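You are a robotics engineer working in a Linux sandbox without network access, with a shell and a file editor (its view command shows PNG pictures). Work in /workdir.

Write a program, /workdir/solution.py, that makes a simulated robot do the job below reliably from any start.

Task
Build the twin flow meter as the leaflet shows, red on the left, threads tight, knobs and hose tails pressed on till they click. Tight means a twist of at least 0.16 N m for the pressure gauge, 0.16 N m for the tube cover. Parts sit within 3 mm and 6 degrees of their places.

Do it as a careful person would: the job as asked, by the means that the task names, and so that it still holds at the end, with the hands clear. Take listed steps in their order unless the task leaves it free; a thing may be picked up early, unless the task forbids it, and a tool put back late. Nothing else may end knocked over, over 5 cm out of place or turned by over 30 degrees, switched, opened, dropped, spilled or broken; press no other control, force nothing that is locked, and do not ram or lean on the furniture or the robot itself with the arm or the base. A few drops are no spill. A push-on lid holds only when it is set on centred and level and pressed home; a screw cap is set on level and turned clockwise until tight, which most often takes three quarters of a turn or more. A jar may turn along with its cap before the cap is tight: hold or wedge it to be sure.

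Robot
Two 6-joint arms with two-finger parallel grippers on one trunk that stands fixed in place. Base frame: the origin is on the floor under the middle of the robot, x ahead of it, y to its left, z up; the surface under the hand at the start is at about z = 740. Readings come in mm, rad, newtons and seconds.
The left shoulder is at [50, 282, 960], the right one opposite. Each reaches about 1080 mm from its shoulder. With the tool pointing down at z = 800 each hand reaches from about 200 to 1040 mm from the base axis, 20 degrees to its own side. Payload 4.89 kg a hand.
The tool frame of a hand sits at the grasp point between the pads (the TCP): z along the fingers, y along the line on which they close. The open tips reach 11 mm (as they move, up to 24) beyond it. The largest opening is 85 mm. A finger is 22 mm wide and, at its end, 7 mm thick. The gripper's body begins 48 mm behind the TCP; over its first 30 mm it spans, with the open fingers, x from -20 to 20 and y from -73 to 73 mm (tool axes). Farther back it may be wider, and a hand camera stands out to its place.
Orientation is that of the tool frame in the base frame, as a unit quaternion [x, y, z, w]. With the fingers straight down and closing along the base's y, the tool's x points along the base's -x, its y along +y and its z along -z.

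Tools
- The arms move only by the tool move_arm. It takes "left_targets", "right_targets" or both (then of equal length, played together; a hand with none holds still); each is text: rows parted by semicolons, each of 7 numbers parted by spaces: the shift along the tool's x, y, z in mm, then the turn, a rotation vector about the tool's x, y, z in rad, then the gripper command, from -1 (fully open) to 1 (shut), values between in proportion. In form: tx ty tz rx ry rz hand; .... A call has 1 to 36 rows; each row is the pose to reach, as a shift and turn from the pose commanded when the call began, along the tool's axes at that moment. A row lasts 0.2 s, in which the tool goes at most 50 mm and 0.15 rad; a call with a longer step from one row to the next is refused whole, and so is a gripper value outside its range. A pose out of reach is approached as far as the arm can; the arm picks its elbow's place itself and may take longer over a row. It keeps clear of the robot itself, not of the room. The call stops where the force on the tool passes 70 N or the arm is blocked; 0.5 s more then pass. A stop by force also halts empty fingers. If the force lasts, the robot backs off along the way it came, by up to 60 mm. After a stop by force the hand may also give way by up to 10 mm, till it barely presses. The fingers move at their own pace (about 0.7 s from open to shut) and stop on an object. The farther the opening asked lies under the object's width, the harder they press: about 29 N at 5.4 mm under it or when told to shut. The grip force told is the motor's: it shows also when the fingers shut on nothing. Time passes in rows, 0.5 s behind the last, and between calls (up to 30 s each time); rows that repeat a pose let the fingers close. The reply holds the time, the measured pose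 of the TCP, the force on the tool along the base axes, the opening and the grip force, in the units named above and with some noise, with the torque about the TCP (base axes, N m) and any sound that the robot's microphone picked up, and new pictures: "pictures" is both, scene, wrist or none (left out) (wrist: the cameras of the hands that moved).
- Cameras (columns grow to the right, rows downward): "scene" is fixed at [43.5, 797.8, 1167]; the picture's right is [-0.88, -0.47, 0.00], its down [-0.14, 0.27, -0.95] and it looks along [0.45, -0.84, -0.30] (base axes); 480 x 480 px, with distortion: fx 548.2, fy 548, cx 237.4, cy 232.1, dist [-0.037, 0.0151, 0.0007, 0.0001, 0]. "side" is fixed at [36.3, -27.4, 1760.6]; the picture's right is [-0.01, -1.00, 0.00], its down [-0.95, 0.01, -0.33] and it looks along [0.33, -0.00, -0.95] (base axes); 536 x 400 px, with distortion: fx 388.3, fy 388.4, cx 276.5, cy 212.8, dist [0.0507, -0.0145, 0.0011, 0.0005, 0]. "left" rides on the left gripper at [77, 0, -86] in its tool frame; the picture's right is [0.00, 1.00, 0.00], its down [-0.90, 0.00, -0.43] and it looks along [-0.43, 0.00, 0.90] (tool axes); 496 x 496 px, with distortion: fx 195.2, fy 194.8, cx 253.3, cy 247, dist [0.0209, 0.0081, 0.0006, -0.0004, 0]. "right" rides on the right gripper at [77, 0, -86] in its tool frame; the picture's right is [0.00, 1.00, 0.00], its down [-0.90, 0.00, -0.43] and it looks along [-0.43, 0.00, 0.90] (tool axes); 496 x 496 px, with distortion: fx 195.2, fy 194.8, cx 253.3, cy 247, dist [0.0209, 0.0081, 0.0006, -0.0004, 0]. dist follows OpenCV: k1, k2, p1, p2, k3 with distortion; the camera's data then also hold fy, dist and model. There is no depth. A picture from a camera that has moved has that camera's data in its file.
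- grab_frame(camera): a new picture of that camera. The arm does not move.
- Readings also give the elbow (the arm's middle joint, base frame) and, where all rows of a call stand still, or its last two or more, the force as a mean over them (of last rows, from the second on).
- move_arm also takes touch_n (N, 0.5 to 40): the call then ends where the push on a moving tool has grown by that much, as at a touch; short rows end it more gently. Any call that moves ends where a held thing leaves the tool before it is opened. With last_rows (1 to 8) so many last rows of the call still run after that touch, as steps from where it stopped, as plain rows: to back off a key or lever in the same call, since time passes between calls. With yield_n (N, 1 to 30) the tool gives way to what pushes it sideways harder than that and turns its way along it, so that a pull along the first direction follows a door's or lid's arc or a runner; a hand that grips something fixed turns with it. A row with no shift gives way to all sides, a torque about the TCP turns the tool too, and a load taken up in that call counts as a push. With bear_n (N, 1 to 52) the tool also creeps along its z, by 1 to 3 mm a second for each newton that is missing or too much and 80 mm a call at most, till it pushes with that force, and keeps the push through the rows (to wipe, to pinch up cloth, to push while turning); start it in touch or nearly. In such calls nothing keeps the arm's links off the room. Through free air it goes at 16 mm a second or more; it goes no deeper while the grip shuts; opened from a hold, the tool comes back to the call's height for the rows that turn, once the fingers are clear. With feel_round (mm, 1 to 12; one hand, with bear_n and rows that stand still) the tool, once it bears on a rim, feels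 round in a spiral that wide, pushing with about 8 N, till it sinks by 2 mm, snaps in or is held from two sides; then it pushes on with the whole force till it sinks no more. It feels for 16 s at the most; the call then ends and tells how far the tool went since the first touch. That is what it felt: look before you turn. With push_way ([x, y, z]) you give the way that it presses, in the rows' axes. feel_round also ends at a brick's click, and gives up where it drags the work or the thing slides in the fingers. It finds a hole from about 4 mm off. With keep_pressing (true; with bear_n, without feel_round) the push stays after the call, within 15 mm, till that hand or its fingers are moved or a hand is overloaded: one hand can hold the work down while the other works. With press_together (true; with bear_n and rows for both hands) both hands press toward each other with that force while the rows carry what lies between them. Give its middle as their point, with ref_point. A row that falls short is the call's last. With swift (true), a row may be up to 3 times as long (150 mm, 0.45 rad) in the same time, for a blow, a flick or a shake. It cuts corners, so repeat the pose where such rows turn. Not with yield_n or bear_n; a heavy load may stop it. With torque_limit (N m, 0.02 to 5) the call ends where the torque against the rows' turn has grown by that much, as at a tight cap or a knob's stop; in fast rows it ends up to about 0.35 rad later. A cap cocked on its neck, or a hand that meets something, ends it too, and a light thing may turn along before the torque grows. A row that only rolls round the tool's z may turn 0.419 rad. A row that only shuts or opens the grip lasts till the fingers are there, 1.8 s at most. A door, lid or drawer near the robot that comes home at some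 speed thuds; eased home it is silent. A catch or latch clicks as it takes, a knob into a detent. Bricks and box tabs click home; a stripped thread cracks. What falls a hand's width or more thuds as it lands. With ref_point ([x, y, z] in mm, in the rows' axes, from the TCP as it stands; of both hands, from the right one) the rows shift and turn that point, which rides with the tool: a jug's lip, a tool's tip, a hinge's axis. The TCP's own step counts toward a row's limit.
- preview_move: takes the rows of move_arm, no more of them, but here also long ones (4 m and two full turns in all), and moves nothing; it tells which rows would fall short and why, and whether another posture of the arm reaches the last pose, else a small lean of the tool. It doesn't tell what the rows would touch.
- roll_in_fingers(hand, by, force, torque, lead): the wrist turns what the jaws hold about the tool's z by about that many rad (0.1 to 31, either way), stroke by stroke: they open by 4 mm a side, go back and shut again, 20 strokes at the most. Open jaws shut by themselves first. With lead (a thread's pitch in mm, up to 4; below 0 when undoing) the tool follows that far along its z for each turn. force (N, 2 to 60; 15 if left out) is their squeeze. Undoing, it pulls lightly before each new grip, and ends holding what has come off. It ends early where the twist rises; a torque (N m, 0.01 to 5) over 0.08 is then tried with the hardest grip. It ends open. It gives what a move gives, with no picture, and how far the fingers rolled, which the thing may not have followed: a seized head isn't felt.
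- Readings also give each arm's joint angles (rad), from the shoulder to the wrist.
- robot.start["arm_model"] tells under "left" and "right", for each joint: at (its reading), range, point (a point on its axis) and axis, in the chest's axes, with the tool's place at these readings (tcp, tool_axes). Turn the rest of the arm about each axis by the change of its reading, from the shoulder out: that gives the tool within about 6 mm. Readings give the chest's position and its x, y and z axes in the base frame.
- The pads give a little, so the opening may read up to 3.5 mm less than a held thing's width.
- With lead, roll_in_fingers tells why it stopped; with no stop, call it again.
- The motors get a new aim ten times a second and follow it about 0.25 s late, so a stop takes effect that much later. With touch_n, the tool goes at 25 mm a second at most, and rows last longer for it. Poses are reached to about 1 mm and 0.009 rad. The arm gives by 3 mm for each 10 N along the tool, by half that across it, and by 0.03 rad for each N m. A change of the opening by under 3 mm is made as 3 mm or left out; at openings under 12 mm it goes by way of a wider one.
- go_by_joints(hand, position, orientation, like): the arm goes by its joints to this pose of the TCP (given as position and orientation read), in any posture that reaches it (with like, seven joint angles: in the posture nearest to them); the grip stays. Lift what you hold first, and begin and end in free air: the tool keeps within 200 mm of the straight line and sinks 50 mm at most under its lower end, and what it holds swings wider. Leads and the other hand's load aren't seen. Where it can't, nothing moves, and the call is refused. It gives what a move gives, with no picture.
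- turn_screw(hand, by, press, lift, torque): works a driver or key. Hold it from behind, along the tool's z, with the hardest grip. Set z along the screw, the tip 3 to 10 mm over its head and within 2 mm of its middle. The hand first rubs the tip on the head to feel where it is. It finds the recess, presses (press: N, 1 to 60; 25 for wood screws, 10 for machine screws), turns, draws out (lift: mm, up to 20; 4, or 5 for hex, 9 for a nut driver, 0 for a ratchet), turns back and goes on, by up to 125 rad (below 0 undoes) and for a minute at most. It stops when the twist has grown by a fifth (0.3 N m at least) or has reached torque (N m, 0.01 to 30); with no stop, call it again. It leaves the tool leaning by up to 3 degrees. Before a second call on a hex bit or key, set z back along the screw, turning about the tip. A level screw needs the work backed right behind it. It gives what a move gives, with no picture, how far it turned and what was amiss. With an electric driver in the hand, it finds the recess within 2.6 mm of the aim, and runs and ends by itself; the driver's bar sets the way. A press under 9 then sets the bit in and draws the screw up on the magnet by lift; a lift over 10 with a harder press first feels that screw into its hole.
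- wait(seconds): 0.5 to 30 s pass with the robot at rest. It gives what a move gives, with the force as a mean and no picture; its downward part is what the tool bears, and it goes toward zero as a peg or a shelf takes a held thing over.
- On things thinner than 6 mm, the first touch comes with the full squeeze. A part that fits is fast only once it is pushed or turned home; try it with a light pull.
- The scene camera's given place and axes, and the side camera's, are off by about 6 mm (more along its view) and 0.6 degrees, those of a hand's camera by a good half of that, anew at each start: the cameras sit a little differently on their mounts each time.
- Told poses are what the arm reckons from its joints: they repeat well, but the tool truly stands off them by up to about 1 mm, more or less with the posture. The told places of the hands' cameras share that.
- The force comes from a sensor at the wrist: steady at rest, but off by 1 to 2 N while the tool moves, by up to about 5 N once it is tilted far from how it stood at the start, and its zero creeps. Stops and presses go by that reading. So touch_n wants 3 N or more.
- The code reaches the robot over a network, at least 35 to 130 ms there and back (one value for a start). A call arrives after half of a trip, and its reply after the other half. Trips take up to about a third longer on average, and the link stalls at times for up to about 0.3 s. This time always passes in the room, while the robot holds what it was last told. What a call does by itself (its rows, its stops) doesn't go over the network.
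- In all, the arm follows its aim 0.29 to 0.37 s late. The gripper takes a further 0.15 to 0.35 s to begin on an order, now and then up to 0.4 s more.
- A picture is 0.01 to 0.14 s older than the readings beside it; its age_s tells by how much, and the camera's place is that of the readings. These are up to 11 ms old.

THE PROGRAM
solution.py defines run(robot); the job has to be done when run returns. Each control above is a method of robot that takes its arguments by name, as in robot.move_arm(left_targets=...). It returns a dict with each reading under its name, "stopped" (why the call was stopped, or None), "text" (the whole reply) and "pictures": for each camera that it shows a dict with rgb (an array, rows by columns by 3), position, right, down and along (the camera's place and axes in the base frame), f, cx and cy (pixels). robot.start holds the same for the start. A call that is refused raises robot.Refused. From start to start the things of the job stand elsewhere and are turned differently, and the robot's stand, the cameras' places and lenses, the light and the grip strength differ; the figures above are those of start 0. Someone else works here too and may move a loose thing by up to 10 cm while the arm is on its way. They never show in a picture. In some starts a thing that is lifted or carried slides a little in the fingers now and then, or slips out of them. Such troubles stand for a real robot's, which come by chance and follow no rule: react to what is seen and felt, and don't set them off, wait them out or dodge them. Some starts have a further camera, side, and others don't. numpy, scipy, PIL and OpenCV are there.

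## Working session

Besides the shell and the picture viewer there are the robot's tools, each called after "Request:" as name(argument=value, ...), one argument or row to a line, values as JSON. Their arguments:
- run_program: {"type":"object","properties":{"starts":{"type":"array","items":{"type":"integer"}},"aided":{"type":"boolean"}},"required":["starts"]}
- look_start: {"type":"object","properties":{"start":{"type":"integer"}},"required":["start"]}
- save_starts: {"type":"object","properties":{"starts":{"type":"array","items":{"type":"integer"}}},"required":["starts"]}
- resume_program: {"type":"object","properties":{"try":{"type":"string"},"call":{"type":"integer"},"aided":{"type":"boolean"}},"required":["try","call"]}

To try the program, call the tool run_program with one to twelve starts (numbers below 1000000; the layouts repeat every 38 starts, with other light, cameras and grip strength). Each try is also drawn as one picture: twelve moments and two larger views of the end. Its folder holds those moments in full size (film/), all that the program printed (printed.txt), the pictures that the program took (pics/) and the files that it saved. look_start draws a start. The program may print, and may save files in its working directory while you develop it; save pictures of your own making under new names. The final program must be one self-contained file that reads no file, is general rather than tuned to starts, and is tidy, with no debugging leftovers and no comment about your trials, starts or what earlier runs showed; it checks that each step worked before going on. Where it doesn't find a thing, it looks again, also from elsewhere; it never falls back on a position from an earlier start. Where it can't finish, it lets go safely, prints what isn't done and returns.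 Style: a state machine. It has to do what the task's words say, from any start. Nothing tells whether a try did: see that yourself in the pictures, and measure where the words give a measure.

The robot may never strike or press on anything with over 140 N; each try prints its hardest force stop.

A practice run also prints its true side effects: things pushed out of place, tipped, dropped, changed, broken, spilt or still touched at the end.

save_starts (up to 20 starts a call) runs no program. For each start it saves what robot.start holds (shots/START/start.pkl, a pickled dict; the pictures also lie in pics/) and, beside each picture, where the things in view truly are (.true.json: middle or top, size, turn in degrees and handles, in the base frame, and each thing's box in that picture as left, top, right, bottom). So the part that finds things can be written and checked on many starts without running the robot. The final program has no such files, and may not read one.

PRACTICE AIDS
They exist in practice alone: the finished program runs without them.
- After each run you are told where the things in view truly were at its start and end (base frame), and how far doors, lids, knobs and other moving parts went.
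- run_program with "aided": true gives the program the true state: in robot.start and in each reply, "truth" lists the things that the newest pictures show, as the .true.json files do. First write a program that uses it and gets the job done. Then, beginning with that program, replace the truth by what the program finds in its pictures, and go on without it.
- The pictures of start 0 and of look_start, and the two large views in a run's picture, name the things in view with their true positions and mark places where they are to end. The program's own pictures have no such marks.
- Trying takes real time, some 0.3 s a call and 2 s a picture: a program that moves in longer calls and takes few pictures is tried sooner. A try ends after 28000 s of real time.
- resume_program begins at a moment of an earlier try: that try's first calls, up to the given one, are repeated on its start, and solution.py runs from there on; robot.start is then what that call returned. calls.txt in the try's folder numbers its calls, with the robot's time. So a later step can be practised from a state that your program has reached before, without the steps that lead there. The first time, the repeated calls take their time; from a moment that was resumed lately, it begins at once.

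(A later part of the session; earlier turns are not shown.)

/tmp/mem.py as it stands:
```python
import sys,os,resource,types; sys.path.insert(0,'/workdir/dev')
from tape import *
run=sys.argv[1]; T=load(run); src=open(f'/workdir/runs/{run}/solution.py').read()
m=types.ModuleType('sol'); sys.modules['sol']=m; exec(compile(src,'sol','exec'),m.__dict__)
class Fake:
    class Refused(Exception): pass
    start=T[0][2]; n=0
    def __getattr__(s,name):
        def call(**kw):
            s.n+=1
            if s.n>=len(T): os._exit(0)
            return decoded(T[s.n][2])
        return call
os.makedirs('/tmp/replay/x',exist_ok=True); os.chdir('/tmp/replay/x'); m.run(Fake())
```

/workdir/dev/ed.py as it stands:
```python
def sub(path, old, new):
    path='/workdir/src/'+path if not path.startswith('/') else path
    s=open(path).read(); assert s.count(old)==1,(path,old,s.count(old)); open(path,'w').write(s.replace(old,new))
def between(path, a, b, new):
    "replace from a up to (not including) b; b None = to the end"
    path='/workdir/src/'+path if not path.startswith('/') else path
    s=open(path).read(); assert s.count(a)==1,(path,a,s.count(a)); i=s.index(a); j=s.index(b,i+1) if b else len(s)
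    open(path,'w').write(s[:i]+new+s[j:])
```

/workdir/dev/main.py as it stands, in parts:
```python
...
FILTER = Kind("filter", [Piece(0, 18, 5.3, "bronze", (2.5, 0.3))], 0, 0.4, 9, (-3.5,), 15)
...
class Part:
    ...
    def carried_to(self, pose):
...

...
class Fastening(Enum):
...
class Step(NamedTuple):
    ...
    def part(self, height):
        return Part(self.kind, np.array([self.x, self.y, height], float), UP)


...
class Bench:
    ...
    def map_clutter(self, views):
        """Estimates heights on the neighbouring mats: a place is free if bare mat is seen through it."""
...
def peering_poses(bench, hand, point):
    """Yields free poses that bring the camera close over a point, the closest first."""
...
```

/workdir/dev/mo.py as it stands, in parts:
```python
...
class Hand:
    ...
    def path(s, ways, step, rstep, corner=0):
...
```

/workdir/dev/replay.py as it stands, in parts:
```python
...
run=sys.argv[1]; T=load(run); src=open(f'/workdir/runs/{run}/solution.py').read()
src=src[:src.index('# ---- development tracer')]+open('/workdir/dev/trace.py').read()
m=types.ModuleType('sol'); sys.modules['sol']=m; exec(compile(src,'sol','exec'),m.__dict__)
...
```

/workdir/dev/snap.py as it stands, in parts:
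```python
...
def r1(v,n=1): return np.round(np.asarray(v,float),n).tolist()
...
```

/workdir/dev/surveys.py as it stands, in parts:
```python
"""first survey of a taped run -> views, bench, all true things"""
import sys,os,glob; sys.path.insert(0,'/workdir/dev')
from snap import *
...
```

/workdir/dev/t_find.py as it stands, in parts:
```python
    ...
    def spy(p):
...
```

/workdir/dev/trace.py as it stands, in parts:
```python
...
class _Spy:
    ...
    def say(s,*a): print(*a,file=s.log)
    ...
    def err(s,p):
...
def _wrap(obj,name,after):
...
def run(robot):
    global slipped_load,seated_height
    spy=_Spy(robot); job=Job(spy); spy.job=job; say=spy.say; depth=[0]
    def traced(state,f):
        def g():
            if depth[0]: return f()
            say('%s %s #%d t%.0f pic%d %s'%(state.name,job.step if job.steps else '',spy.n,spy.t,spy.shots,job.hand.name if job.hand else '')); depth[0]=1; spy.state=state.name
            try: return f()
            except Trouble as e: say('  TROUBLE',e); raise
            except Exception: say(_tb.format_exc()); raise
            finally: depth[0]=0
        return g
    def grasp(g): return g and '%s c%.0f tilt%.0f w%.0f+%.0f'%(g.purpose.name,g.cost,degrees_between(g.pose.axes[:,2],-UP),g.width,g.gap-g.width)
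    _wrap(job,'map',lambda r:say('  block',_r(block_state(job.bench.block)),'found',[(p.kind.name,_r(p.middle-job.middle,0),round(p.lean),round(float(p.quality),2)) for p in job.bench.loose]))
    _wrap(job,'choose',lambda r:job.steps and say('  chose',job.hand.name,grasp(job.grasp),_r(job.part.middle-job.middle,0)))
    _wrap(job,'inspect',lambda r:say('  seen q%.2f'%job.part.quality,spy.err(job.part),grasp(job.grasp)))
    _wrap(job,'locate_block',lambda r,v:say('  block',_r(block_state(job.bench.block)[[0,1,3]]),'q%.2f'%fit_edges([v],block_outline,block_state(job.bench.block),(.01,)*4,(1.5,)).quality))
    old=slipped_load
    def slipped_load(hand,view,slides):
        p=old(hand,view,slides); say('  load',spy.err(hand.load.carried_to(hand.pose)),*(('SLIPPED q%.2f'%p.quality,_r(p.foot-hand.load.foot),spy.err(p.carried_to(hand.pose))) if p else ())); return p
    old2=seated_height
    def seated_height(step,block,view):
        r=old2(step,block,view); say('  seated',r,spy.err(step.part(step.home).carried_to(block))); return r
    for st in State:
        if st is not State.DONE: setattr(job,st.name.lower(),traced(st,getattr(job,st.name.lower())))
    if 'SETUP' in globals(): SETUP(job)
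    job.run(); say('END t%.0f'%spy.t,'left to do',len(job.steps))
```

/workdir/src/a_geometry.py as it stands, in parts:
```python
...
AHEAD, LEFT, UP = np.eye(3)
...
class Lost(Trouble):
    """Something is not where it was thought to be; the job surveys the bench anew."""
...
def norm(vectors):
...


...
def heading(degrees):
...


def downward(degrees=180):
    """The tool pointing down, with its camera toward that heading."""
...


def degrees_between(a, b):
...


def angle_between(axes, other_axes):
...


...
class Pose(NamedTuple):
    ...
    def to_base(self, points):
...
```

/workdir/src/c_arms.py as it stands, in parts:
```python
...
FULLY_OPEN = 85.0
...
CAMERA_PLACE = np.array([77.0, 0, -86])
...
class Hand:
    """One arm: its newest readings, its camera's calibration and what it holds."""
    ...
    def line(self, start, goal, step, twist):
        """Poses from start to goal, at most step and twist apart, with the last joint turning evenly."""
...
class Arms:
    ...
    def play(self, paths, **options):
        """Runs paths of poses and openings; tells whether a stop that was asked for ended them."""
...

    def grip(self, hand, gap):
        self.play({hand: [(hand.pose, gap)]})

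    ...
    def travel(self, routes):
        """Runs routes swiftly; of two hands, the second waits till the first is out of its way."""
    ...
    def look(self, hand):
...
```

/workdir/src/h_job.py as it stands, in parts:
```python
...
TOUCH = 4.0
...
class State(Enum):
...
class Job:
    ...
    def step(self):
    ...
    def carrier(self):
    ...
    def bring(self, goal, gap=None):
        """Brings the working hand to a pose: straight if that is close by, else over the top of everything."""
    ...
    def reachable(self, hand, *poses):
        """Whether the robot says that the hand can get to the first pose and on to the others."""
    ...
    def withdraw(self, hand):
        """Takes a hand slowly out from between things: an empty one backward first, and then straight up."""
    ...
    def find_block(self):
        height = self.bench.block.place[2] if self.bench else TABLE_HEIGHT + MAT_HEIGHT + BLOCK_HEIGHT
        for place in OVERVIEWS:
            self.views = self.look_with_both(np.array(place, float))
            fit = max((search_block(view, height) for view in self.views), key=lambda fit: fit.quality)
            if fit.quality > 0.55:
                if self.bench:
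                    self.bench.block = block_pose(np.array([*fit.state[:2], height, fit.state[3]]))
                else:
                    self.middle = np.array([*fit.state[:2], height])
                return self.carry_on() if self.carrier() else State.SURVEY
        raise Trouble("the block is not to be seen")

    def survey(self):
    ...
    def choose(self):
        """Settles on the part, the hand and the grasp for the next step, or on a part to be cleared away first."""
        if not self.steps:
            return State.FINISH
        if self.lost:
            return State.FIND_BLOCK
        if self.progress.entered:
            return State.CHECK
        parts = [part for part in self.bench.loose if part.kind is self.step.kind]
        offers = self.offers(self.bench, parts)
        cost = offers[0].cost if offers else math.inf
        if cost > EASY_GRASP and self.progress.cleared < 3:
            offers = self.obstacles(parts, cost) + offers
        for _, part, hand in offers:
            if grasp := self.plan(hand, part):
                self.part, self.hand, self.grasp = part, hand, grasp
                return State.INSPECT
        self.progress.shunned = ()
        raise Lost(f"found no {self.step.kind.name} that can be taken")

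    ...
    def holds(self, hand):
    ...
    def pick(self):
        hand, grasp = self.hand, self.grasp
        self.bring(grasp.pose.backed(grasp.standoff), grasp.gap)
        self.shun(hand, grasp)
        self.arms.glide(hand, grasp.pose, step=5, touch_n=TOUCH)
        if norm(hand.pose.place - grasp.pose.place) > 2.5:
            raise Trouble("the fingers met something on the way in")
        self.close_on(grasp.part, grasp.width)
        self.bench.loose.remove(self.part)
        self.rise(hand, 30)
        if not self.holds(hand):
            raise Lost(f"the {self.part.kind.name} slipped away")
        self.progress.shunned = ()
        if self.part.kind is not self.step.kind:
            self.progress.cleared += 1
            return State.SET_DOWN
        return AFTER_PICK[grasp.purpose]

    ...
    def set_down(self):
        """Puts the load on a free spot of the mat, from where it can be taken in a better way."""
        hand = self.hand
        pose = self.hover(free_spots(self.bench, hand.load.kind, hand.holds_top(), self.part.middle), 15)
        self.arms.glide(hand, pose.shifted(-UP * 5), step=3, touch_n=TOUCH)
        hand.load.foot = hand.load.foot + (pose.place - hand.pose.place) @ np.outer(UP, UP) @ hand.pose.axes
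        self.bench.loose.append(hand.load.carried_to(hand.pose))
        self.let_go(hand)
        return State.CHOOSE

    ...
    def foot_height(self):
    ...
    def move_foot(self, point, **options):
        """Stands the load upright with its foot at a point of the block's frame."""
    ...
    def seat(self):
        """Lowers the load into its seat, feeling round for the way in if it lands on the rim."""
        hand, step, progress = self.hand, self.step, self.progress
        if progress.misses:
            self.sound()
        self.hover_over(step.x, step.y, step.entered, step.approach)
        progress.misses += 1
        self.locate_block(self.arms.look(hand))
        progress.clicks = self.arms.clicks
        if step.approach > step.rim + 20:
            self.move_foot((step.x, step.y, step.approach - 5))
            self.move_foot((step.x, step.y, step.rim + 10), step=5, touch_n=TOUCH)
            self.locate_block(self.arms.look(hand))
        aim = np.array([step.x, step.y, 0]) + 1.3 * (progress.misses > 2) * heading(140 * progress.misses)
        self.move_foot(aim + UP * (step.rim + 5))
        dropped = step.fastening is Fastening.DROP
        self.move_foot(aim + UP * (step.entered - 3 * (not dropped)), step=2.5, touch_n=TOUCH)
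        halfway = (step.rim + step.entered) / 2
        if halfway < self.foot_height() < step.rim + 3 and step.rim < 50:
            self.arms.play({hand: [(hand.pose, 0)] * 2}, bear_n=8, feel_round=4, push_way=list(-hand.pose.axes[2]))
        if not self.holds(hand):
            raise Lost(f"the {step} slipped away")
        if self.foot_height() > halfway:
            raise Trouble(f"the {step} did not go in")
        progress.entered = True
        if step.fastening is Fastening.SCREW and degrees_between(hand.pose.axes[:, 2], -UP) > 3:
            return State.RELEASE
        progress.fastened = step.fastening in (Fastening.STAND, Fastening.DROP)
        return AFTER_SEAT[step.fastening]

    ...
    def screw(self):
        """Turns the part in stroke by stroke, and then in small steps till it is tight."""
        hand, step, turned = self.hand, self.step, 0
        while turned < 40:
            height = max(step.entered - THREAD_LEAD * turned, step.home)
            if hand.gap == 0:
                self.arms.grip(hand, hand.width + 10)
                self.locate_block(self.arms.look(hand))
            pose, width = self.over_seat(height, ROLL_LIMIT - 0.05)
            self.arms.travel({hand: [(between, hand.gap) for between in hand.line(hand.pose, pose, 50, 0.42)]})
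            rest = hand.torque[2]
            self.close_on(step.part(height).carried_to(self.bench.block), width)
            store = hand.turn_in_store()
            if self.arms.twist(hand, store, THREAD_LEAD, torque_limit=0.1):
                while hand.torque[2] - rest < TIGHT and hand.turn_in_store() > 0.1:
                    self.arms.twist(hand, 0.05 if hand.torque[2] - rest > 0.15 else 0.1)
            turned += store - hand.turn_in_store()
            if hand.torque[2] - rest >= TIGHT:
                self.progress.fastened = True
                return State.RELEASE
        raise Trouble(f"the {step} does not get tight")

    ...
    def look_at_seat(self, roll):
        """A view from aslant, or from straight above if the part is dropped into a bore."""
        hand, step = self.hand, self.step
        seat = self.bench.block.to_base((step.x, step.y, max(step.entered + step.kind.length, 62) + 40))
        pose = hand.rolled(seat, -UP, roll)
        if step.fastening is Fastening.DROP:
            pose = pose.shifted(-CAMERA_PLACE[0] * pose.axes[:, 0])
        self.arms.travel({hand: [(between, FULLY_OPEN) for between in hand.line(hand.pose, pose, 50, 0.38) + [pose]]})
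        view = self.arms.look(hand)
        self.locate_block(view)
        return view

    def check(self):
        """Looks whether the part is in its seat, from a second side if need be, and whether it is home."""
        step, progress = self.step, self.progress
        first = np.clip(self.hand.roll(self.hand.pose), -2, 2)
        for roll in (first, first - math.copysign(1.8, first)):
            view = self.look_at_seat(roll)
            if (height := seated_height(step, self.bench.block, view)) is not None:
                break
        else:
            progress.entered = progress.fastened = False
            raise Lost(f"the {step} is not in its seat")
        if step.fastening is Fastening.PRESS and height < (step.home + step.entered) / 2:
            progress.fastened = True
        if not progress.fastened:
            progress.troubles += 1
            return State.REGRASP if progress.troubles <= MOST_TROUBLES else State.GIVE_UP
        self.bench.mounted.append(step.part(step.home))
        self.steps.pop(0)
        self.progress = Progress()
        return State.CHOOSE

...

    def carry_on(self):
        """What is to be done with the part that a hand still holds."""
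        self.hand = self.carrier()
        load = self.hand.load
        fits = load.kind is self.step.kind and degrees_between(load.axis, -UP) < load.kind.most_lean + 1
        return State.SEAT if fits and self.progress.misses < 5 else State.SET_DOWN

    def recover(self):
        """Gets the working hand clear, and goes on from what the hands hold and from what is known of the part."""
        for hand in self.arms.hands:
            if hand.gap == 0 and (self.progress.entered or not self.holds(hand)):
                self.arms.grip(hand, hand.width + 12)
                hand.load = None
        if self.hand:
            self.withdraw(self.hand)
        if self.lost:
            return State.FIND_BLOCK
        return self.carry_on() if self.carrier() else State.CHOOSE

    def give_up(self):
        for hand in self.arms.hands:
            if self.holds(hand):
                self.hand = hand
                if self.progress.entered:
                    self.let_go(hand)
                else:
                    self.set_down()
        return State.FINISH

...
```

```bash
cd /workdir && export OMP_NUM_THREADS=1 OPENBLAS_NUM_THREADS=1; cat > /tmp/e.py <<'E'
import sys; sys.path.insert(0,'/workdir/dev')
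from ed import *
H='h_job.py'
sub(H,'''        if self.progress.entered:
            return State.CHECK
        parts =''','''        parts =''')
sub(H,"return self.carry_on() if self.carrier() else State.SURVEY","return self.carry_on() if self.carrier() or self.progress.entered else State.SURVEY")
between(H,"    def carry_on(self):","    def give_up(",'''    def carry_on(self):
        """The state that follows from where the step's part is: in its seat, in a hand or on the bench."""
        if self.progress.entered:
            return State.CHECK
        if not self.carrier():
            return State.CHOOSE
        self.hand = self.carrier()
        load = self.hand.load
        fits = load.kind is self.step.kind and degrees_between(load.axis, -UP) < load.kind.most_lean + 1
        return State.SEAT if fits and self.progress.misses < 5 else State.SET_DOWN

    def recover(self):
        """Opens fingers that hold nothing or a seated part, gets the working hand clear, and goes on."""
        for hand in self.arms.hands:
            if self.progress.entered or not self.holds(hand):
                hand.load = None
                if hand.gap == 0:
                    self.arms.grip(hand, hand.width + 12)
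        if self.hand:
            self.withdraw(self.hand)
        return State.FIND_BLOCK if self.lost else self.carry_on()

''')
sub(H,'''        hand.load.foot = hand.load.foot + (pose.place - hand.pose.place) @ np.outer(UP, UP) @ hand.pose.axes
        self.bench.loose.append(hand.load.carried_to(hand.pose))
''','''        self.bench.loose.append(hand.load.carried_to(pose))
''')
sub(H,'''        progress.entered = True
''','''        progress.entered = True
        self.bench.mounted.append(step.part(step.home))
''')
sub(H,'''        self.bench.mounted.append(step.part(step.home))
        self.steps.pop(0)''','''        self.steps.pop(0)''')
sub(H,'''            progress.entered = progress.fastened = False
''','''            progress.entered = progress.fastened = False
            self.bench.mounted.pop()
''')
between(H,"        dropped = step.fastening is Fastening.DROP","        if not self.holds(hand):\n            raise Lost(f\"the {step} slipped",'''        depth, halfway = step.entered - 3 * (step.fastening is not Fastening.DROP), (step.rim + step.entered) / 2
        self.move_foot(aim + UP * depth, step=2.5, touch_n=TOUCH)
        if halfway < self.foot_height() < step.rim + 3 and step.rim < 50:
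            self.move_foot(aim + UP * depth, step=2, touch_n=2 * TOUCH)
            if self.foot_height() > halfway:
                self.arms.play({hand: [(hand.pose, 0)] * 2}, bear_n=8, feel_round=4, push_way=list(-hand.pose.axes[2]))
''')
sub(H,'''        self.arms.travel({hand: [(between, FULLY_OPEN) for between in hand.line(hand.pose, pose, 50, 0.38) + [pose]]})
''','''        if norm((hand.pose.place - seat)[:2]) > 100:
            self.bring(pose, FULLY_OPEN)
        else:
            self.arms.swing(hand, pose, FULLY_OPEN)
''')
sub(H,'''            self.arms.travel({hand: [(between, hand.gap) for between in hand.line(hand.pose, pose, 50, 0.42)]})
''','''            self.arms.swing(hand, pose, hand.gap)
''')
sub('c_arms.py','''    def grip(self''','''    def swing(self, hand, goal, gap):
        """A swift straight move of an empty hand, for when it has to turn a long way."""
        self.play({hand: [(pose, gap) for pose in hand.line(hand.pose, goal, 50, 0.4) + [goal]]}, swift=True)

    def grip(self''')
T='/workdir/dev/trace.py'
sub(T,"    global slipped_load,seated_height\n","    global seated_height,chamfer_sign\n")
between(T,"    old=slipped_load","    old2=",'''    _wrap(job,'locate_block',lambda r,v:job.hand.load and spy.state=='SEAT' and say('  load',spy.err(job.hand.load.carried_to(job.hand.pose))))
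    old=chamfer_sign
    def chamfer_sign(part,view):
        r=old(part,view); t=[t for t in spy.truth if t['name']=='sintered filter']
        say('  chamfer %.2f'%r,'true',t and round(heading(t[0]['yaw']-90)@part.axis,1)); return r
''')
E
python3 /tmp/e.py; cat > dev/x_peer.py <<'E'
def SETUP(job):
    def peer():
        seen=[]
        for pose in itertools.islice(peering_poses(job.bench,job.hand,job.part.middle),60):
            if len(seen)<6 and all(angle_between(pose.axes,a)>0.6 for a in seen) and job.reachable(job.hand,pose):
                seen.append(pose.axes); job.bring(pose,0); chamfer_sign(job.part,job.arms.look(job.hand))
    job.peer=peer
E
bash dev/try.sh dev/x_peer.py; cat > /tmp/a.py <<'E'
import sys,time; sys.path.insert(0,'/workdir/dev')
from surveys import *
V,b,things=survey('013_start46'); b.map_clutter(V)
h=Hand('left',1); h.pose=Pose(np.array([450,200.,950]),downward())
f=[p for p in b.loose if p.kind is FILTER][0]
for pt in (f.middle,b.mat.to_base((-60,-150,5))):
    t=time.time()
    for p in itertools.islice(peering_poses(b,h,pt),3): print(r1(p.to_base(CAMERA_PLACE)-pt),r1(p.axes[:,2],2),r1(p.place-pt),round(time.time()-t,2))
E
python3 /tmp/a.py; python3 /tmp/mem.py 013_start43 2>&1 | tail -0; sed -n '/def seat/,/def press/p' src/h_job.py
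```

```text
1947 dev/main.py
[0.0, 0.0, 95.6] [-0.23, -0.19, -0.96] [-75.8, -63.6, 36.2] 0.02
[0.0, 0.0, 95.6] [-0.28, -0.1, -0.96] [-93.0, -33.9, 36.2] 0.02
[0.0, 0.0, 95.6] [-0.3, 0.0, -0.96] [-99.0, 0.0, 36.2] 0.02
[0.0, 0.0, 95.6] [-0.28, -0.1, -0.96] [-93.0, -33.9, 36.2] 0.03
[0.0, 0.0, 95.6] [-0.3, 0.0, -0.96] [-99.0, 0.0, 36.2] 0.03
[0.0, 0.0, 95.6] [-0.28, 0.1, -0.96] [-93.0, 33.9, 36.2] 0.03
    def seat(self):
        """Lowers the load into its seat, feeling round for the way in if it lands on the rim."""
        hand, step, progress = self.hand, self.step, self.progress
        if progress.misses:
            self.sound()
        self.hover_over(step.x, step.y, step.entered, step.approach)
        progress.misses += 1
        self.locate_block(self.arms.look(hand))
        progress.clicks = self.arms.clicks
        if step.approach > step.rim + 20:
            self.move_foot((step.x, step.y, step.approach - 5))
            self.move_foot((step.x, step.y, step.rim + 10), step=5, touch_n=TOUCH)
            self.locate_block(self.arms.look(hand))
        aim = np.array([step.x, step.y, 0]) + 1.3 * (progress.misses > 2) * heading(140 * progress.misses)
        self.move_foot(aim + UP * (step.rim + 5))
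        depth, halfway = step.entered - 3 * (step.fastening is not Fastening.DROP), (step.rim + step.entered) / 2
        self.move_foot(aim + UP * depth, step=2.5, touch_n=TOUCH)
        if halfway < self.foot_height() < step.rim + 3 and step.rim < 50:
            self.move_foot(aim + UP * depth, step=2, touch_n=2 * TOUCH)
            if self.foot_height() > halfway:
                self.arms.play({hand: [(hand.pose, 0)] * 2}, bear_n=8, feel_round=4, push_way=list(-hand.pose.axes[2]))
        if not self.holds(hand):
            raise Lost(f"the {step} slipped away")
        if self.foot_height() > halfway:
            raise Trouble(f"the {step} did not go in")
        progress.entered = True
        self.bench.mounted.append(step.part(step.home))
        if step.fastening is Fastening.SCREW and degrees_between(hand.pose.axes[:, 2], -UP) > 3:
            return State.RELEASE
        progress.fastened = step.fastening in (Fastening.STAND, Fastening.DROP)
        return AFTER_SEAT[step.fastening]

    def press(self):
```

Request:
run_program(
  starts=[89,92,94,95,96,97,98,99,108,107],
  aided=true,
)

```text
start 89: the program ran to its end; ended at 629 s after 572 calls; force stops 0; side effects: none; picture: runs/014_start89/film.png
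truly, at the start (base frame, mm): sintered filter middle [473.0, -163.0, 759.0], turned -176.0 degrees; flow tube middle [548.0, 110.0, 792.0], turned -90.0 degrees; red float middle [429.0, -146.0, 759.0], turned 141.0 degrees; flow tube middle [548.0, -110.0, 792.0], turned -90.0 degrees; green float middle [477.0, 275.0, 759.0], turned -169.0 degrees; pressure gauge middle [545.0, 0.0, 775.0], turned -90.0 degrees; tube cover middle [540.0, 175.0, 801.0], turned -90.0 degrees; red valve knob middle [373.0, -162.0, 759.0], turned -118.0 degrees; hose tail middle [447.0, 193.0, 758.0], turned -69.0 degrees; tube cover middle [564.0, -259.0, 768.0], turned 6.0 degrees; green valve knob middle [371.0, 185.0, 759.0], turned 75.0 degrees; hose tail middle [532.0, -52.0, 758.0], turned -72.0 degrees; wire drive leaflet middle [692.0, -435.0, 873.0], turned -90.0 degrees; retaining knob middle [423.0, -373.0, 836.0], turned -90.0 degrees; light wall switch middle [786.0, 120.0, 1148.0], turned to 8.0 degrees (shut -8.0, open 8.0); rusty drive roll middle [423.0, -373.0, 815.0], turned -90.0 degrees
truly, at the end (base frame, mm): sintered filter middle [473.0, -163.0, 759.0], turned -176.0 degrees; flow tube middle [548.0, 110.0, 792.0], turned -90.0 degrees; red float middle [429.0, -146.0, 759.0], turned 141.0 degrees; flow tube middle [548.0, -110.0, 792.0], turned -90.0 degrees; green float middle [477.0, 275.0, 759.0], turned -169.0 degrees; pressure gauge middle [545.0, 0.0, 775.0], turned -90.0 degrees; tube cover middle [540.0, 175.0, 801.0], turned -90.0 degrees; red valve knob middle [392.0, 45.0, 803.0], turned -118.0 degrees; hose tail middle [447.0, 193.0, 758.0], turned -69.0 degrees; tube cover middle [564.0, -259.0, 768.0], turned 6.0 degrees; green valve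 knob middle [392.0, -45.0, 803.0], turned 45.0 degrees; hose tail middle [532.0, -52.0, 758.0], turned -72.0 degrees; retaining knob middle [423.0, -457.0, 836.0], turned -90.0 degrees; retaining knob middle [423.0, -373.0, 836.0], turned -90.0 degrees; torch leaflet middle [692.0, 435.0, 873.0], turned -90.0 degrees; wire drive leaflet middle [692.0, -435.0, 873.0], turned -90.0 degrees
truly, parts that move: light wall switch turns from -8 (shut) to 8 (open) degrees: 8 at the start, 8 to 8 on the way, 8 at the end; room light switch turns from -8 (shut) to 8 (open) degrees: 8 at the start, 8 to 8 on the way, 8 at the end
inspect: the hose tail is not where it was
inspect: the hose tail is not where it was
inspect: the hose tail is not where it was
inspect: the hose tail is not where it was
inspect: the hose tail is not where it was
inspect: the hose tail is not where it was
inspect: the hose tail is not where it was
inspect: the hose tail is not where it was
inspect: the hose tail is not where it was
inspect: the hose tail is not where it was
inspect: the hose tail is not where it was
Not done: left hose tail, right hose tail, filter, gauge, left flow tube, right flow tube, left red float, right green float, left tube cover, right tube cover

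start 92: the program ran to its end; ended at 607 s after 598 calls; force stops 0; side effects: none; picture: runs/014_start92/film.png
truly, at the start (base frame, mm): sintered filter middle [441.0, -144.0, 759.0], turned 1.0 degrees; flow tube middle [448.0, 110.0, 792.0], turned -90.0 degrees; red float middle [214.0, -142.0, 749.0], turned -144.0 degrees; flow tube middle [448.0, -110.0, 792.0], turned -90.0 degrees; green float middle [336.0, 317.0, 759.0], turned 13.0 degrees; pressure gauge middle [445.0, 0.0, 775.0], turned -90.0 degrees; tube cover middle [440.0, 175.0, 801.0], turned -90.0 degrees; red valve knob middle [238.0, -80.0, 759.0], turned 150.0 degrees; hose tail middle [281.0, 158.0, 758.0], turned -105.0 degrees; tube cover middle [313.0, -160.0, 769.0], turned 34.0 degrees; green valve knob middle [236.0, 235.0, 759.0], turned -111.0 degrees; hose tail middle [425.0, -73.0, 758.0], turned 127.0 degrees; light wall switch middle [686.0, 120.0, 1148.0], turned to 8.0 degrees (shut -8.0, open 8.0); wire drive leaflet middle [592.0, -435.0, 873.0], turned -90.0 degrees; flow meter leaflet middle [592.0, 0.0, 873.0], turned -90.0 degrees; retaining knob middle [323.0, -373.0, 836.0], turned -90.0 degrees
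truly, at the end (base frame, mm): sintered filter middle [441.0, -144.0, 759.0], turned 1.0 degrees; flow tube middle [448.0, 110.0, 792.0], turned -90.0 degrees; red float middle [214.0, -142.0, 749.0], turned -144.0 degrees; flow tube middle [448.0, -110.0, 792.0], turned -90.0 degrees; green float middle [336.0, 317.0, 759.0], turned 13.0 degrees; pressure gauge middle [445.0, 0.0, 775.0], turned -90.0 degrees; tube cover middle [440.0, 175.0, 801.0], turned -90.0 degrees; red valve knob middle [292.0, 45.0, 803.0], turned 150.0 degrees; hose tail middle [349.0, 133.0, 758.0], turned -11.0 degrees; tube cover middle [313.0, -160.0, 769.0], turned 34.0 degrees; green valve knob middle [292.0, -45.0, 803.0], turned -127.0 degrees; hose tail middle [425.0, -73.0, 758.0], turned 127.0 degrees; retaining knob middle [323.0, -457.0, 836.0], turned -90.0 degrees; retaining knob middle [323.0, -373.0, 836.0], turned -90.0 degrees; torch leaflet middle [592.0, 435.0, 873.0], turned -90.0 degrees; wire drive leaflet middle [592.0, -435.0, 873.0], turned -90.0 degrees
truly, parts that move: light wall switch turns from -8 (shut) to 8 (open) degrees: 8 at the start, 8 to 8 on the way, 8 at the end
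hand_over: the part slipped out of the fingers
inspect: the hose tail is not where it was
inspect: the hose tail is not where it was
inspect: the hose tail is not where it was
inspect: the hose tail is not where it was
inspect: the hose tail is not where it was
inspect: the hose tail is not where it was
inspect: the hose tail is not where it was
inspect: the hose tail is not where it was
inspect: the hose tail is not where it was
inspect: the hose tail is not where it was
Not done: left hose tail, right hose tail, filter, gauge, left flow tube, right flow tube, left red float, right green float, left tube cover, right tube cover

start 94: the program ran to its end; ended at 648 s after 464 calls; force stops 0; side effects: none; picture: runs/014_start94/film.png
truly, at the start (base frame, mm): sintered filter middle [448.0, -148.0, 759.0], turned 116.0 degrees; flow tube middle [498.0, 110.0, 792.0], turned -90.0 degrees; red float middle [349.0, 124.0, 759.0], turned -170.0 degrees; flow tube middle [498.0, -110.0, 792.0], turned -90.0 degrees; green float middle [281.0, 222.0, 749.0], turned 82.0 degrees; pressure gauge middle [495.0, 0.0, 775.0], turned -90.0 degrees; tube cover middle [360.0, 165.0, 769.0], turned -159.0 degrees; red valve knob middle [315.0, -193.0, 759.0], turned 120.0 degrees; hose tail middle [455.0, 163.0, 758.0], turned -85.0 degrees; tube cover middle [490.0, -175.0, 801.0], turned -90.0 degrees; green valve knob middle [276.0, 131.0, 755.0], turned 165.0 degrees; hose tail middle [402.0, -161.0, 758.0], turned -110.0 degrees; light wall switch middle [736.0, 120.0, 1148.0], turned to 8.0 degrees (shut -8.0, open 8.0); flow meter leaflet middle [642.0, 0.0, 873.0], turned -90.0 degrees; wire drive leaflet middle [642.0, -435.0, 873.0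], turned -90.0 degrees; push-on nozzle middle [480.0, 260.0, 780.0], turned -90.0 degrees
truly, at the end (base frame, mm): sintered filter middle [390.0, -1.0, 795.0], turned 145.0 degrees; flow tube middle [395.0, -67.0, 828.0], turned -106.0 degrees; red float middle [395.0, 66.0, 817.0], turned 161.0 degrees; flow tube middle [395.0, 66.0, 828.0], turned -76.0 degrees; green float middle [395.0, -68.0, 817.0], turned 25.0 degrees; pressure gauge middle [391.0, 0.0, 827.0], turned -82.0 degrees; tube cover middle [394.0, -66.0, 838.0], turned 115.0 degrees; red valve knob middle [343.0, 45.0, 803.0], turned 134.0 degrees; hose tail middle [342.0, -88.0, 811.0], turned 103.0 degrees; tube cover middle [395.0, 66.0, 838.0], turned -50.0 degrees; green valve knob middle [343.0, -45.0, 803.0], turned -140.0 degrees; hose tail middle [343.0, 88.0, 811.0], turned -105.0 degrees; retaining knob middle [373.0, -457.0, 836.0], turned -90.0 degrees; retaining knob middle [373.0, -373.0, 836.0], turned -90.0 degrees; wire drive leaflet middle [642.0, -435.0, 873.0], turned -90.0 degrees; torch leaflet middle [642.0, 435.0, 873.0], turned -90.0 degrees
truly, parts that move: light wall switch turns from -8 (shut) to 8 (open) degrees: 8 at the start, 8 to 8 on the way, 8 at the end
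screw: a move was refused: row 1 steps farther than a row can; nothing moved
The flow meter is built.

start 95: the program ran to its end; ended at 811 s after 598 calls; force stops 0; side effects: fm tail purge on the floor; picture: runs/014_start95/film.png
truly, at the start (base frame, mm): sintered filter middle [451.0, -180.0, 759.0], turned 107.0 degrees; flow tube middle [598.0, 60.0, 792.0], turned -90.0 degrees; red float middle [371.0, -42.0, 745.0], turned 89.0 degrees; flow tube middle [598.0, -160.0, 792.0], turned -90.0 degrees; green float middle [370.0, 158.0, 745.0], turned 83.0 degrees; pressure gauge middle [587.0, 3.0, 771.0], turned 102.0 degrees; tube cover middle [590.0, 125.0, 801.0], turned -90.0 degrees; red valve knob middle [396.0, -232.0, 759.0], turned 129.0 degrees; hose tail middle [431.0, 109.0, 758.0], turned -18.0 degrees; tube cover middle [565.0, -253.0, 769.0], turned -68.0 degrees; green valve knob middle [372.0, 22.0, 754.0], turned -58.0 degrees; hose tail middle [503.0, -197.0, 758.0], turned -110.0 degrees; push-on nozzle middle [580.0, 210.0, 780.0], turned -90.0 degrees; wire liner middle [590.0, 280.0, 794.0], turned -90.0 degrees; heavy contact tip middle [515.0, 260.0, 769.0], turned -90.0 degrees; gas diffuser middle [475.0, 207.0, 756.0], turned -90.0 degrees
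truly, at the end (base frame, mm): sintered filter middle [451.0, -180.0, 759.0], turned 107.0 degrees; flow tube middle [598.0, 60.0, 792.0], turned -90.0 degrees; red float middle [371.0, -42.0, 745.0], turned 89.0 degrees; flow tube middle [598.0, -160.0, 792.0], turned -90.0 degrees; green float middle [370.0, 158.0, 745.0], turned 83.0 degrees; pressure gauge middle [587.0, 3.0, 771.0], turned 102.0 degrees; tube cover middle [590.0, 125.0, 801.0], turned -90.0 degrees; red valve knob middle [442.0, -5.0, 803.0], turned 150.0 degrees; hose tail middle [442.0, 38.0, 811.0], turned 106.0 degrees; tube cover middle [565.0, -253.0, 769.0], turned -68.0 degrees; green valve knob middle [442.0, -95.0, 803.0], turned -124.0 degrees; hose tail middle [152.0, -189.0, 8.0], turned 82.0 degrees; retaining knob middle [473.0, -423.0, 836.0], turned -90.0 degrees; retaining knob middle [473.0, -507.0, 836.0], turned -90.0 degrees; wire drive leaflet middle [742.0, -485.0, 873.0], turned -90.0 degrees; rusty drive roll middle [473.0, -423.0, 815.0], turned -90.0 degrees
hand_over: the part slipped out of the fingers
inspect: the hose tail is not where it was
pick: the fingers did not shut on the hose tail
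pick: the fingers did not shut on the hose tail
pick: the fingers did not shut on the hose tail
pick: the fingers met something on the way in
pick: the fingers did not shut on the hose tail
pick: the fingers did not shut on the hose tail
pick: the fingers did not shut on the hose tail
pick: the fingers did not shut on the hose tail
inspect: the hose tail is not where it was
Not done: right hose tail, filter, gauge, left flow tube, right flow tube, left red float, right green float, left tube cover, right tube cover

start 96: the program ran to its end; ended at 683 s after 493 calls; force stops 0; side effects: none; picture: runs/014_start96/film.png
truly, at the start (base frame, mm): sintered filter middle [279.0, 80.0, 749.0], turned -13.0 degrees; flow tube middle [498.0, 160.0, 792.0], turned -90.0 degrees; red float middle [415.0, -85.0, 759.0], turned -81.0 degrees; flow tube middle [498.0, -60.0, 792.0], turned -90.0 degrees; green float middle [278.0, 252.0, 749.0], turned -123.0 degrees; pressure gauge middle [487.0, -5.0, 771.0], turned -179.0 degrees; tube cover middle [377.0, 268.0, 764.0], turned 98.0 degrees; red valve knob middle [340.0, -98.0, 759.0], turned -97.0 degrees; hose tail middle [496.0, 201.0, 758.0], turned 152.0 degrees; tube cover middle [490.0, -125.0, 801.0], turned -90.0 degrees; green valve knob middle [319.0, 199.0, 759.0], turned 7.0 degrees; hose tail middle [411.0, -168.0, 754.0], turned -14.0 degrees; room light switch middle [736.0, 370.0, 1148.0], turned to 8.0 degrees (shut -8.0, open 8.0); wire liner middle [490.0, 380.0, 794.0], turned -90.0 degrees; push-on nozzle middle [480.0, 310.0, 780.0], turned -90.0 degrees; torch leaflet middle [642.0, 485.0, 873.0], turned -90.0 degrees
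truly, at the end (base frame, mm): sintered filter middle [391.0, 50.0, 795.0], turned -32.0 degrees; flow tube middle [393.0, -17.0, 828.0], turned -121.0 degrees; red float middle [394.0, 115.0, 817.0], turned -35.0 degrees; flow tube middle [394.0, 116.0, 828.0], turned -75.0 degrees; green float middle [394.0, -17.0, 817.0], turned -132.0 degrees; pressure gauge middle [390.0, 49.0, 827.0], turned -157.0 degrees; tube cover middle [394.0, -17.0, 838.0], turned 153.0 degrees; red valve knob middle [343.0, 95.0, 803.0], turned -83.0 degrees; hose tail middle [341.0, -38.0, 811.0], turned 103.0 degrees; tube cover middle [395.0, 115.0, 838.0], turned -52.0 degrees; green valve knob middle [342.0, 5.0, 803.0], turned -24.0 degrees; hose tail middle [343.0, 138.0, 811.0], turned -135.0 degrees; retaining knob middle [373.0, -407.0, 836.0], turned -90.0 degrees; wire liner middle [490.0, 380.0, 794.0], turned -90.0 degrees; torch leaflet middle [642.0, 485.0, 873.0], turned -90.0 degrees; burnt drive roll middle [373.0, -407.0, 815.0], turned -90.0 degrees
truly, parts that move: room light switch turns from -8 (shut) to 8 (open) degrees: 8 at the start, 8 to 8 on the way, 8 at the end
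screw: a move was refused: row 1 steps farther than a row can; nothing moved
screw: a move was refused: row 1 steps farther than a row can; nothing moved
screw: a move was refused: row 1 steps farther than a row can; nothing moved
screw: the block is not where it was
The flow meter is built.

start 97: the program ran to its end; ended at 563 s after 434 calls; force stops 0; side effects: none; picture: runs/014_start97/film.png
truly, at the start (base frame, mm): sintered filter middle [274.0, -205.0, 749.0], turned 176.0 degrees; flow tube middle [498.0, 10.0, 792.0], turned -90.0 degrees; red float middle [412.0, -244.0, 759.0], turned -133.0 degrees; flow tube middle [498.0, -210.0, 792.0], turned -90.0 degrees; green float middle [296.0, -33.0, 759.0], turned -17.0 degrees; pressure gauge middle [319.0, 56.0, 771.0], turned -165.0 degrees; tube cover middle [490.0, 75.0, 801.0], turned -90.0 degrees; red valve knob middle [337.0, -264.0, 759.0], turned -90.0 degrees; hose tail middle [392.0, 64.0, 758.0], turned 117.0 degrees; tube cover middle [490.0, -275.0, 801.0], turned -90.0 degrees; green valve knob middle [322.0, 120.0, 755.0], turned -126.0 degrees; hose tail middle [475.0, -138.0, 758.0], turned 8.0 degrees; retaining knob middle [373.0, -473.0, 836.0], turned -90.0 degrees; rusty drive roll middle [373.0, -473.0, 815.0], turned -90.0 degrees; retaining knob middle [373.0, -557.0, 836.0], turned -90.0 degrees; new drive roll middle [440.0, -361.0, 757.0], turned -56.0 degrees
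truly, at the end (base frame, mm): sintered filter middle [390.0, -99.0, 795.0], turned 174.0 degrees; flow tube middle [394.0, -34.0, 828.0], turned -89.0 degrees; red float middle [394.0, -34.0, 817.0], turned -116.0 degrees; flow tube middle [393.0, -166.0, 828.0], turned -75.0 degrees; green float middle [393.0, -165.0, 817.0], turned -35.0 degrees; pressure gauge middle [390.0, -100.0, 827.0], turned -169.0 degrees; tube cover middle [393.0, -166.0, 838.0], turned -110.0 degrees; red valve knob middle [342.0, -55.0, 803.0], turned -105.0 degrees; hose tail middle [342.0, -12.0, 811.0], turned -120.0 degrees; tube cover middle [394.0, -34.0, 838.0], turned -53.0 degrees; green valve knob middle [341.0, -145.0, 803.0], turned -116.0 degrees; hose tail middle [341.0, -188.0, 811.0], turned -136.0 degrees; retaining knob middle [373.0, -473.0, 836.0], turned -90.0 degrees; torch neck middle [450.0, 450.0, 805.0], turned -90.0 degrees; neck sleeve middle [495.0, 510.0, 784.0], turned -90.0 degrees; rusty drive roll middle [373.0, -473.0, 815.0], turned -90.0 degrees
screw: a move was refused: row 1 steps farther than a row can; nothing moved
The flow meter is built.

start 98: the program ran to its end; ended at 765 s after 594 calls; force stops 0; side effects: none; picture: runs/014_start98/film.png
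truly, at the start (base frame, mm): sintered filter middle [453.0, -109.0, 759.0], turned -159.0 degrees; flow tube middle [448.0, 60.0, 792.0], turned -90.0 degrees; red float middle [245.0, -160.0, 759.0], turned 23.0 degrees; flow tube middle [448.0, -160.0, 792.0], turned -90.0 degrees; green float middle [224.0, 161.0, 749.0], turned -35.0 degrees; pressure gauge middle [333.0, 143.0, 771.0], turned 128.0 degrees; tube cover middle [440.0, 125.0, 801.0], turned -90.0 degrees; red valve knob middle [222.0, -279.0, 754.0], turned -1.0 degrees; hose tail middle [404.0, 21.0, 758.0], turned -94.0 degrees; tube cover middle [300.0, -241.0, 768.0], turned 121.0 degrees; green valve knob middle [254.0, 108.0, 759.0], turned 65.0 degrees; hose tail middle [352.0, -219.0, 758.0], turned -149.0 degrees; light wall switch middle [686.0, 70.0, 1148.0], turned to 8.0 degrees (shut -8.0, open 8.0); retaining knob middle [323.0, -423.0, 836.0], turned -90.0 degrees; wire drive leaflet middle [592.0, -485.0, 873.0], turned -90.0 degrees; flow meter leaflet middle [592.0, -50.0, 873.0], turned -90.0 degrees
truly, at the end (base frame, mm): sintered filter middle [326.0, -60.0, 795.0], turned -178.0 degrees; flow tube middle [345.0, 3.0, 828.0], turned -118.0 degrees; red float middle [345.0, 2.0, 817.0], turned 59.0 degrees; flow tube middle [314.0, -125.0, 828.0], turned -87.0 degrees; green float middle [313.0, -125.0, 817.0], turned -84.0 degrees; pressure gauge middle [326.0, -60.0, 827.0], turned 109.0 degrees; tube cover middle [345.0, 3.0, 838.0], turned -111.0 degrees; red valve knob middle [290.0, -5.0, 803.0], turned 29.0 degrees; hose tail middle [300.0, 37.0, 811.0], turned 106.0 degrees; tube cover middle [314.0, -125.0, 840.0], turned 49.0 degrees; green valve knob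 middle [269.0, -93.0, 803.0], turned 33.0 degrees; hose tail middle [259.0, -134.0, 811.0], turned -89.0 degrees; retaining knob middle [323.0, -423.0, 836.0], turned -90.0 degrees; retaining knob middle [323.0, -507.0, 836.0], turned -90.0 degrees; rusty drive roll middle [323.0, -423.0, 815.0], turned -90.0 degrees; wire drive leaflet middle [592.0, -485.0, 873.0], turned -90.0 degrees
truly, parts that move: light wall switch turns from -8 (shut) to 8 (open) degrees: 8 at the start, 8 to 8 on the way, 8 at the end
inspect: the hose tail is not where it was
inspect: the flow tube is not where it was
The flow meter is built.

start 99: the program ran to its end; ended at 557 s after 435 calls; force stops 0; side effects: none; picture: runs/014_start99/film.png
truly, at the start (base frame, mm): sintered filter middle [296.0, -132.0, 759.0], turned 130.0 degrees; flow tube middle [448.0, 110.0, 792.0], turned -90.0 degrees; red float middle [221.0, 10.0, 745.0], turned 89.0 degrees; flow tube middle [448.0, -110.0, 792.0], turned -90.0 degrees; green float middle [222.0, -88.0, 749.0], turned 161.0 degrees; pressure gauge middle [435.0, -24.0, 771.0], turned 10.0 degrees; tube cover middle [440.0, 175.0, 801.0], turned -90.0 degrees; red valve knob middle [240.0, -158.0, 759.0], turned -60.0 degrees; hose tail middle [380.0, 143.0, 775.0], turned -90.0 degrees; tube cover middle [440.0, -175.0, 801.0], turned -90.0 degrees; green valve knob middle [248.0, 220.0, 754.0], turned -64.0 degrees; hose tail middle [346.0, -147.0, 758.0], turned -128.0 degrees; light wall switch middle [686.0, 120.0, 1148.0], turned to 8.0 degrees (shut -8.0, open 8.0); wire drive leaflet middle [592.0, -435.0, 873.0], turned -90.0 degrees; push-on nozzle middle [430.0, 260.0, 780.0], turned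 -90.0 degrees; flow meter leaflet middle [592.0, 0.0, 873.0], turned -90.0 degrees
truly, at the end (base frame, mm): sintered filter middle [334.0, 1.0, 795.0], turned 163.0 degrees; flow tube middle [338.0, -65.0, 828.0], turned -121.0 degrees; red float middle [339.0, 66.0, 817.0], turned 45.0 degrees; flow tube middle [340.0, 66.0, 828.0], turned -76.0 degrees; green float middle [338.0, -66.0, 817.0], turned 159.0 degrees; pressure gauge middle [335.0, 1.0, 827.0], turned 16.0 degrees; tube cover middle [338.0, -65.0, 838.0], turned -112.0 degrees; red valve knob middle [287.0, 46.0, 803.0], turned -2.0 degrees; hose tail middle [288.0, 89.0, 811.0], turned -106.0 degrees; tube cover middle [340.0, 67.0, 838.0], turned -50.0 degrees; green valve knob middle [286.0, -44.0, 803.0], turned -83.0 degrees; hose tail middle [286.0, -86.0, 811.0], turned 103.0 degrees; retaining knob middle [323.0, -457.0, 836.0], turned -90.0 degrees; retaining knob middle [323.0, -373.0, 836.0], turned -90.0 degrees; wire drive leaflet middle [592.0, -435.0, 873.0], turned -90.0 degrees; torch leaflet middle [592.0, 435.0, 873.0], turned -90.0 degrees
truly, parts that move: light wall switch turns from -8 (shut) to 8 (open) degrees: 8 at the start, 8 to 8 on the way, 8 at the end
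screw: a move was refused: row 1 steps farther than a row can; nothing moved
The flow meter is built.

start 108: the program ran to its end; ended at 666 s after 499 calls; force stops 0; side effects: none; picture: runs/014_start108/film.png
truly, at the start (base frame, mm): sintered filter middle [323.0, -125.0, 745.0], turned 94.0 degrees; flow tube middle [548.0, 160.0, 792.0], turned -90.0 degrees; red float middle [453.0, -142.0, 759.0], turned 89.0 degrees; flow tube middle [548.0, -60.0, 792.0], turned -90.0 degrees; green float middle [322.0, 159.0, 745.0], turned 89.0 degrees; pressure gauge middle [545.0, 79.0, 771.0], turned 47.0 degrees; tube cover middle [335.0, 268.0, 763.0], turned -90.0 degrees; red valve knob middle [323.0, 1.0, 754.0], turned 58.0 degrees; hose tail middle [460.0, 297.0, 758.0], turned 116.0 degrees; tube cover middle [550.0, -164.0, 769.0], turned -127.0 degrees; green valve knob middle [415.0, 220.0, 759.0], turned 17.0 degrees; hose tail middle [441.0, -97.0, 758.0], turned 4.0 degrees; wire drive leaflet middle [692.0, -385.0, 873.0], turned -90.0 degrees; retaining knob middle [423.0, -323.0, 836.0], turned -90.0 degrees; rusty drive roll middle [423.0, -323.0, 815.0], turned -90.0 degrees; new drive roll middle [490.0, -211.0, 757.0], turned -56.0 degrees
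truly, at the end (base frame, mm): sintered filter middle [441.0, 51.0, 795.0], turned -105.0 degrees; flow tube middle [445.0, 116.0, 828.0], turned -90.0 degrees; red float middle [444.0, 116.0, 817.0], turned 121.0 degrees; flow tube middle [443.0, -16.0, 828.0], turned -90.0 degrees; green float middle [443.0, -15.0, 817.0], turned -18.0 degrees; pressure gauge middle [440.0, 50.0, 827.0], turned 41.0 degrees; tube cover middle [445.0, 116.0, 838.0], turned -170.0 degrees; red valve knob middle [393.0, 95.0, 803.0], turned 59.0 degrees; hose tail middle [392.0, -38.0, 811.0], turned 106.0 degrees; tube cover middle [444.0, -16.0, 838.0], turned -97.0 degrees; green valve knob middle [392.0, 5.0, 803.0], turned -14.0 degrees; hose tail middle [393.0, 138.0, 811.0], turned 121.0 degrees; retaining knob middle [423.0, -407.0, 836.0], turned -90.0 degrees; wire liner middle [540.0, 380.0, 794.0], turned -90.0 degrees; torch leaflet middle [692.0, 485.0, 873.0], turned -90.0 degrees; burnt drive roll middle [423.0, -407.0, 815.0], turned -90.0 degrees
The flow meter is built.

start 107: the program ran to its end; ended at 620 s after 477 calls; force stops 0; side effects: none; picture: runs/014_start107/film.png
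truly, at the start (base frame, mm): sintered filter middle [547.0, -19.0, 759.0], turned -94.0 degrees; flow tube middle [548.0, 60.0, 792.0], turned -90.0 degrees; red float middle [559.0, -298.0, 759.0], turned 10.0 degrees; flow tube middle [548.0, -160.0, 792.0], turned -90.0 degrees; green float middle [529.0, 96.0, 759.0], turned -89.0 degrees; pressure gauge middle [330.0, 33.0, 761.0], turned 12.0 degrees; tube cover middle [536.0, 162.0, 768.0], turned 66.0 degrees; red valve knob middle [396.0, -200.0, 759.0], turned 159.0 degrees; hose tail middle [466.0, 170.0, 749.0], turned 79.0 degrees; tube cover middle [540.0, -225.0, 801.0], turned -90.0 degrees; green valve knob middle [398.0, 143.0, 759.0], turned 56.0 degrees; hose tail middle [487.0, -226.0, 758.0], turned 64.0 degrees; light wall switch middle [786.0, 70.0, 1148.0], turned to 8.0 degrees (shut -8.0, open 8.0); push-on nozzle middle [530.0, 210.0, 780.0], turned -90.0 degrees; wire liner middle [540.0, 280.0, 794.0], turned -90.0 degrees; wire drive leaflet middle [692.0, -485.0, 873.0], turned -90.0 degrees
truly, at the end (base frame, mm): sintered filter middle [547.0, -19.0, 759.0], turned -94.0 degrees; flow tube middle [548.0, 60.0, 792.0], turned -90.0 degrees; red float middle [559.0, -298.0, 759.0], turned 10.0 degrees; flow tube middle [548.0, -160.0, 792.0], turned -90.0 degrees; green float middle [529.0, 96.0, 759.0], turned -89.0 degrees; pressure gauge middle [330.0, 33.0, 761.0], turned 12.0 degrees; tube cover middle [536.0, 162.0, 768.0], turned 66.0 degrees; red valve knob middle [392.0, -5.0, 803.0], turned 178.0 degrees; hose tail middle [466.0, 170.0, 749.0], turned 79.0 degrees; tube cover middle [540.0, -225.0, 801.0], turned -90.0 degrees; green valve knob middle [392.0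, -95.0, 803.0], turned 23.0 degrees; hose tail middle [392.0, 38.0, 811.0], turned -95.0 degrees; retaining knob middle [423.0, -423.0, 836.0], turned -90.0 degrees; retaining knob middle [423.0, -507.0, 836.0], turned -90.0 degrees; rusty drive roll middle [423.0, -423.0, 815.0], turned -90.0 degrees; wire drive leaflet middle [692.0, -485.0, 873.0], turned -90.0 degrees
truly, parts that move: light wall switch turns from -8 (shut) to 8 (open) degrees: 8 at the start, 8 to 8 on the way, 8 at the end
choose: found no hose tail that can be taken
choose: found no hose tail that can be taken
choose: found no hose tail that can be taken
choose: found no hose tail that can be taken
choose: found no hose tail that can be taken
choose: found no hose tail that can be taken
choose: found no hose tail that can be taken
choose: found no hose tail that can be taken
choose: found no hose tail that can be taken
choose: found no hose tail that can be taken
choose: found no hose tail that can be taken
Not done: right hose tail, filter, gauge, left flow tube, right flow tube, left red float, right green float, left tube cover, right tube cover
```

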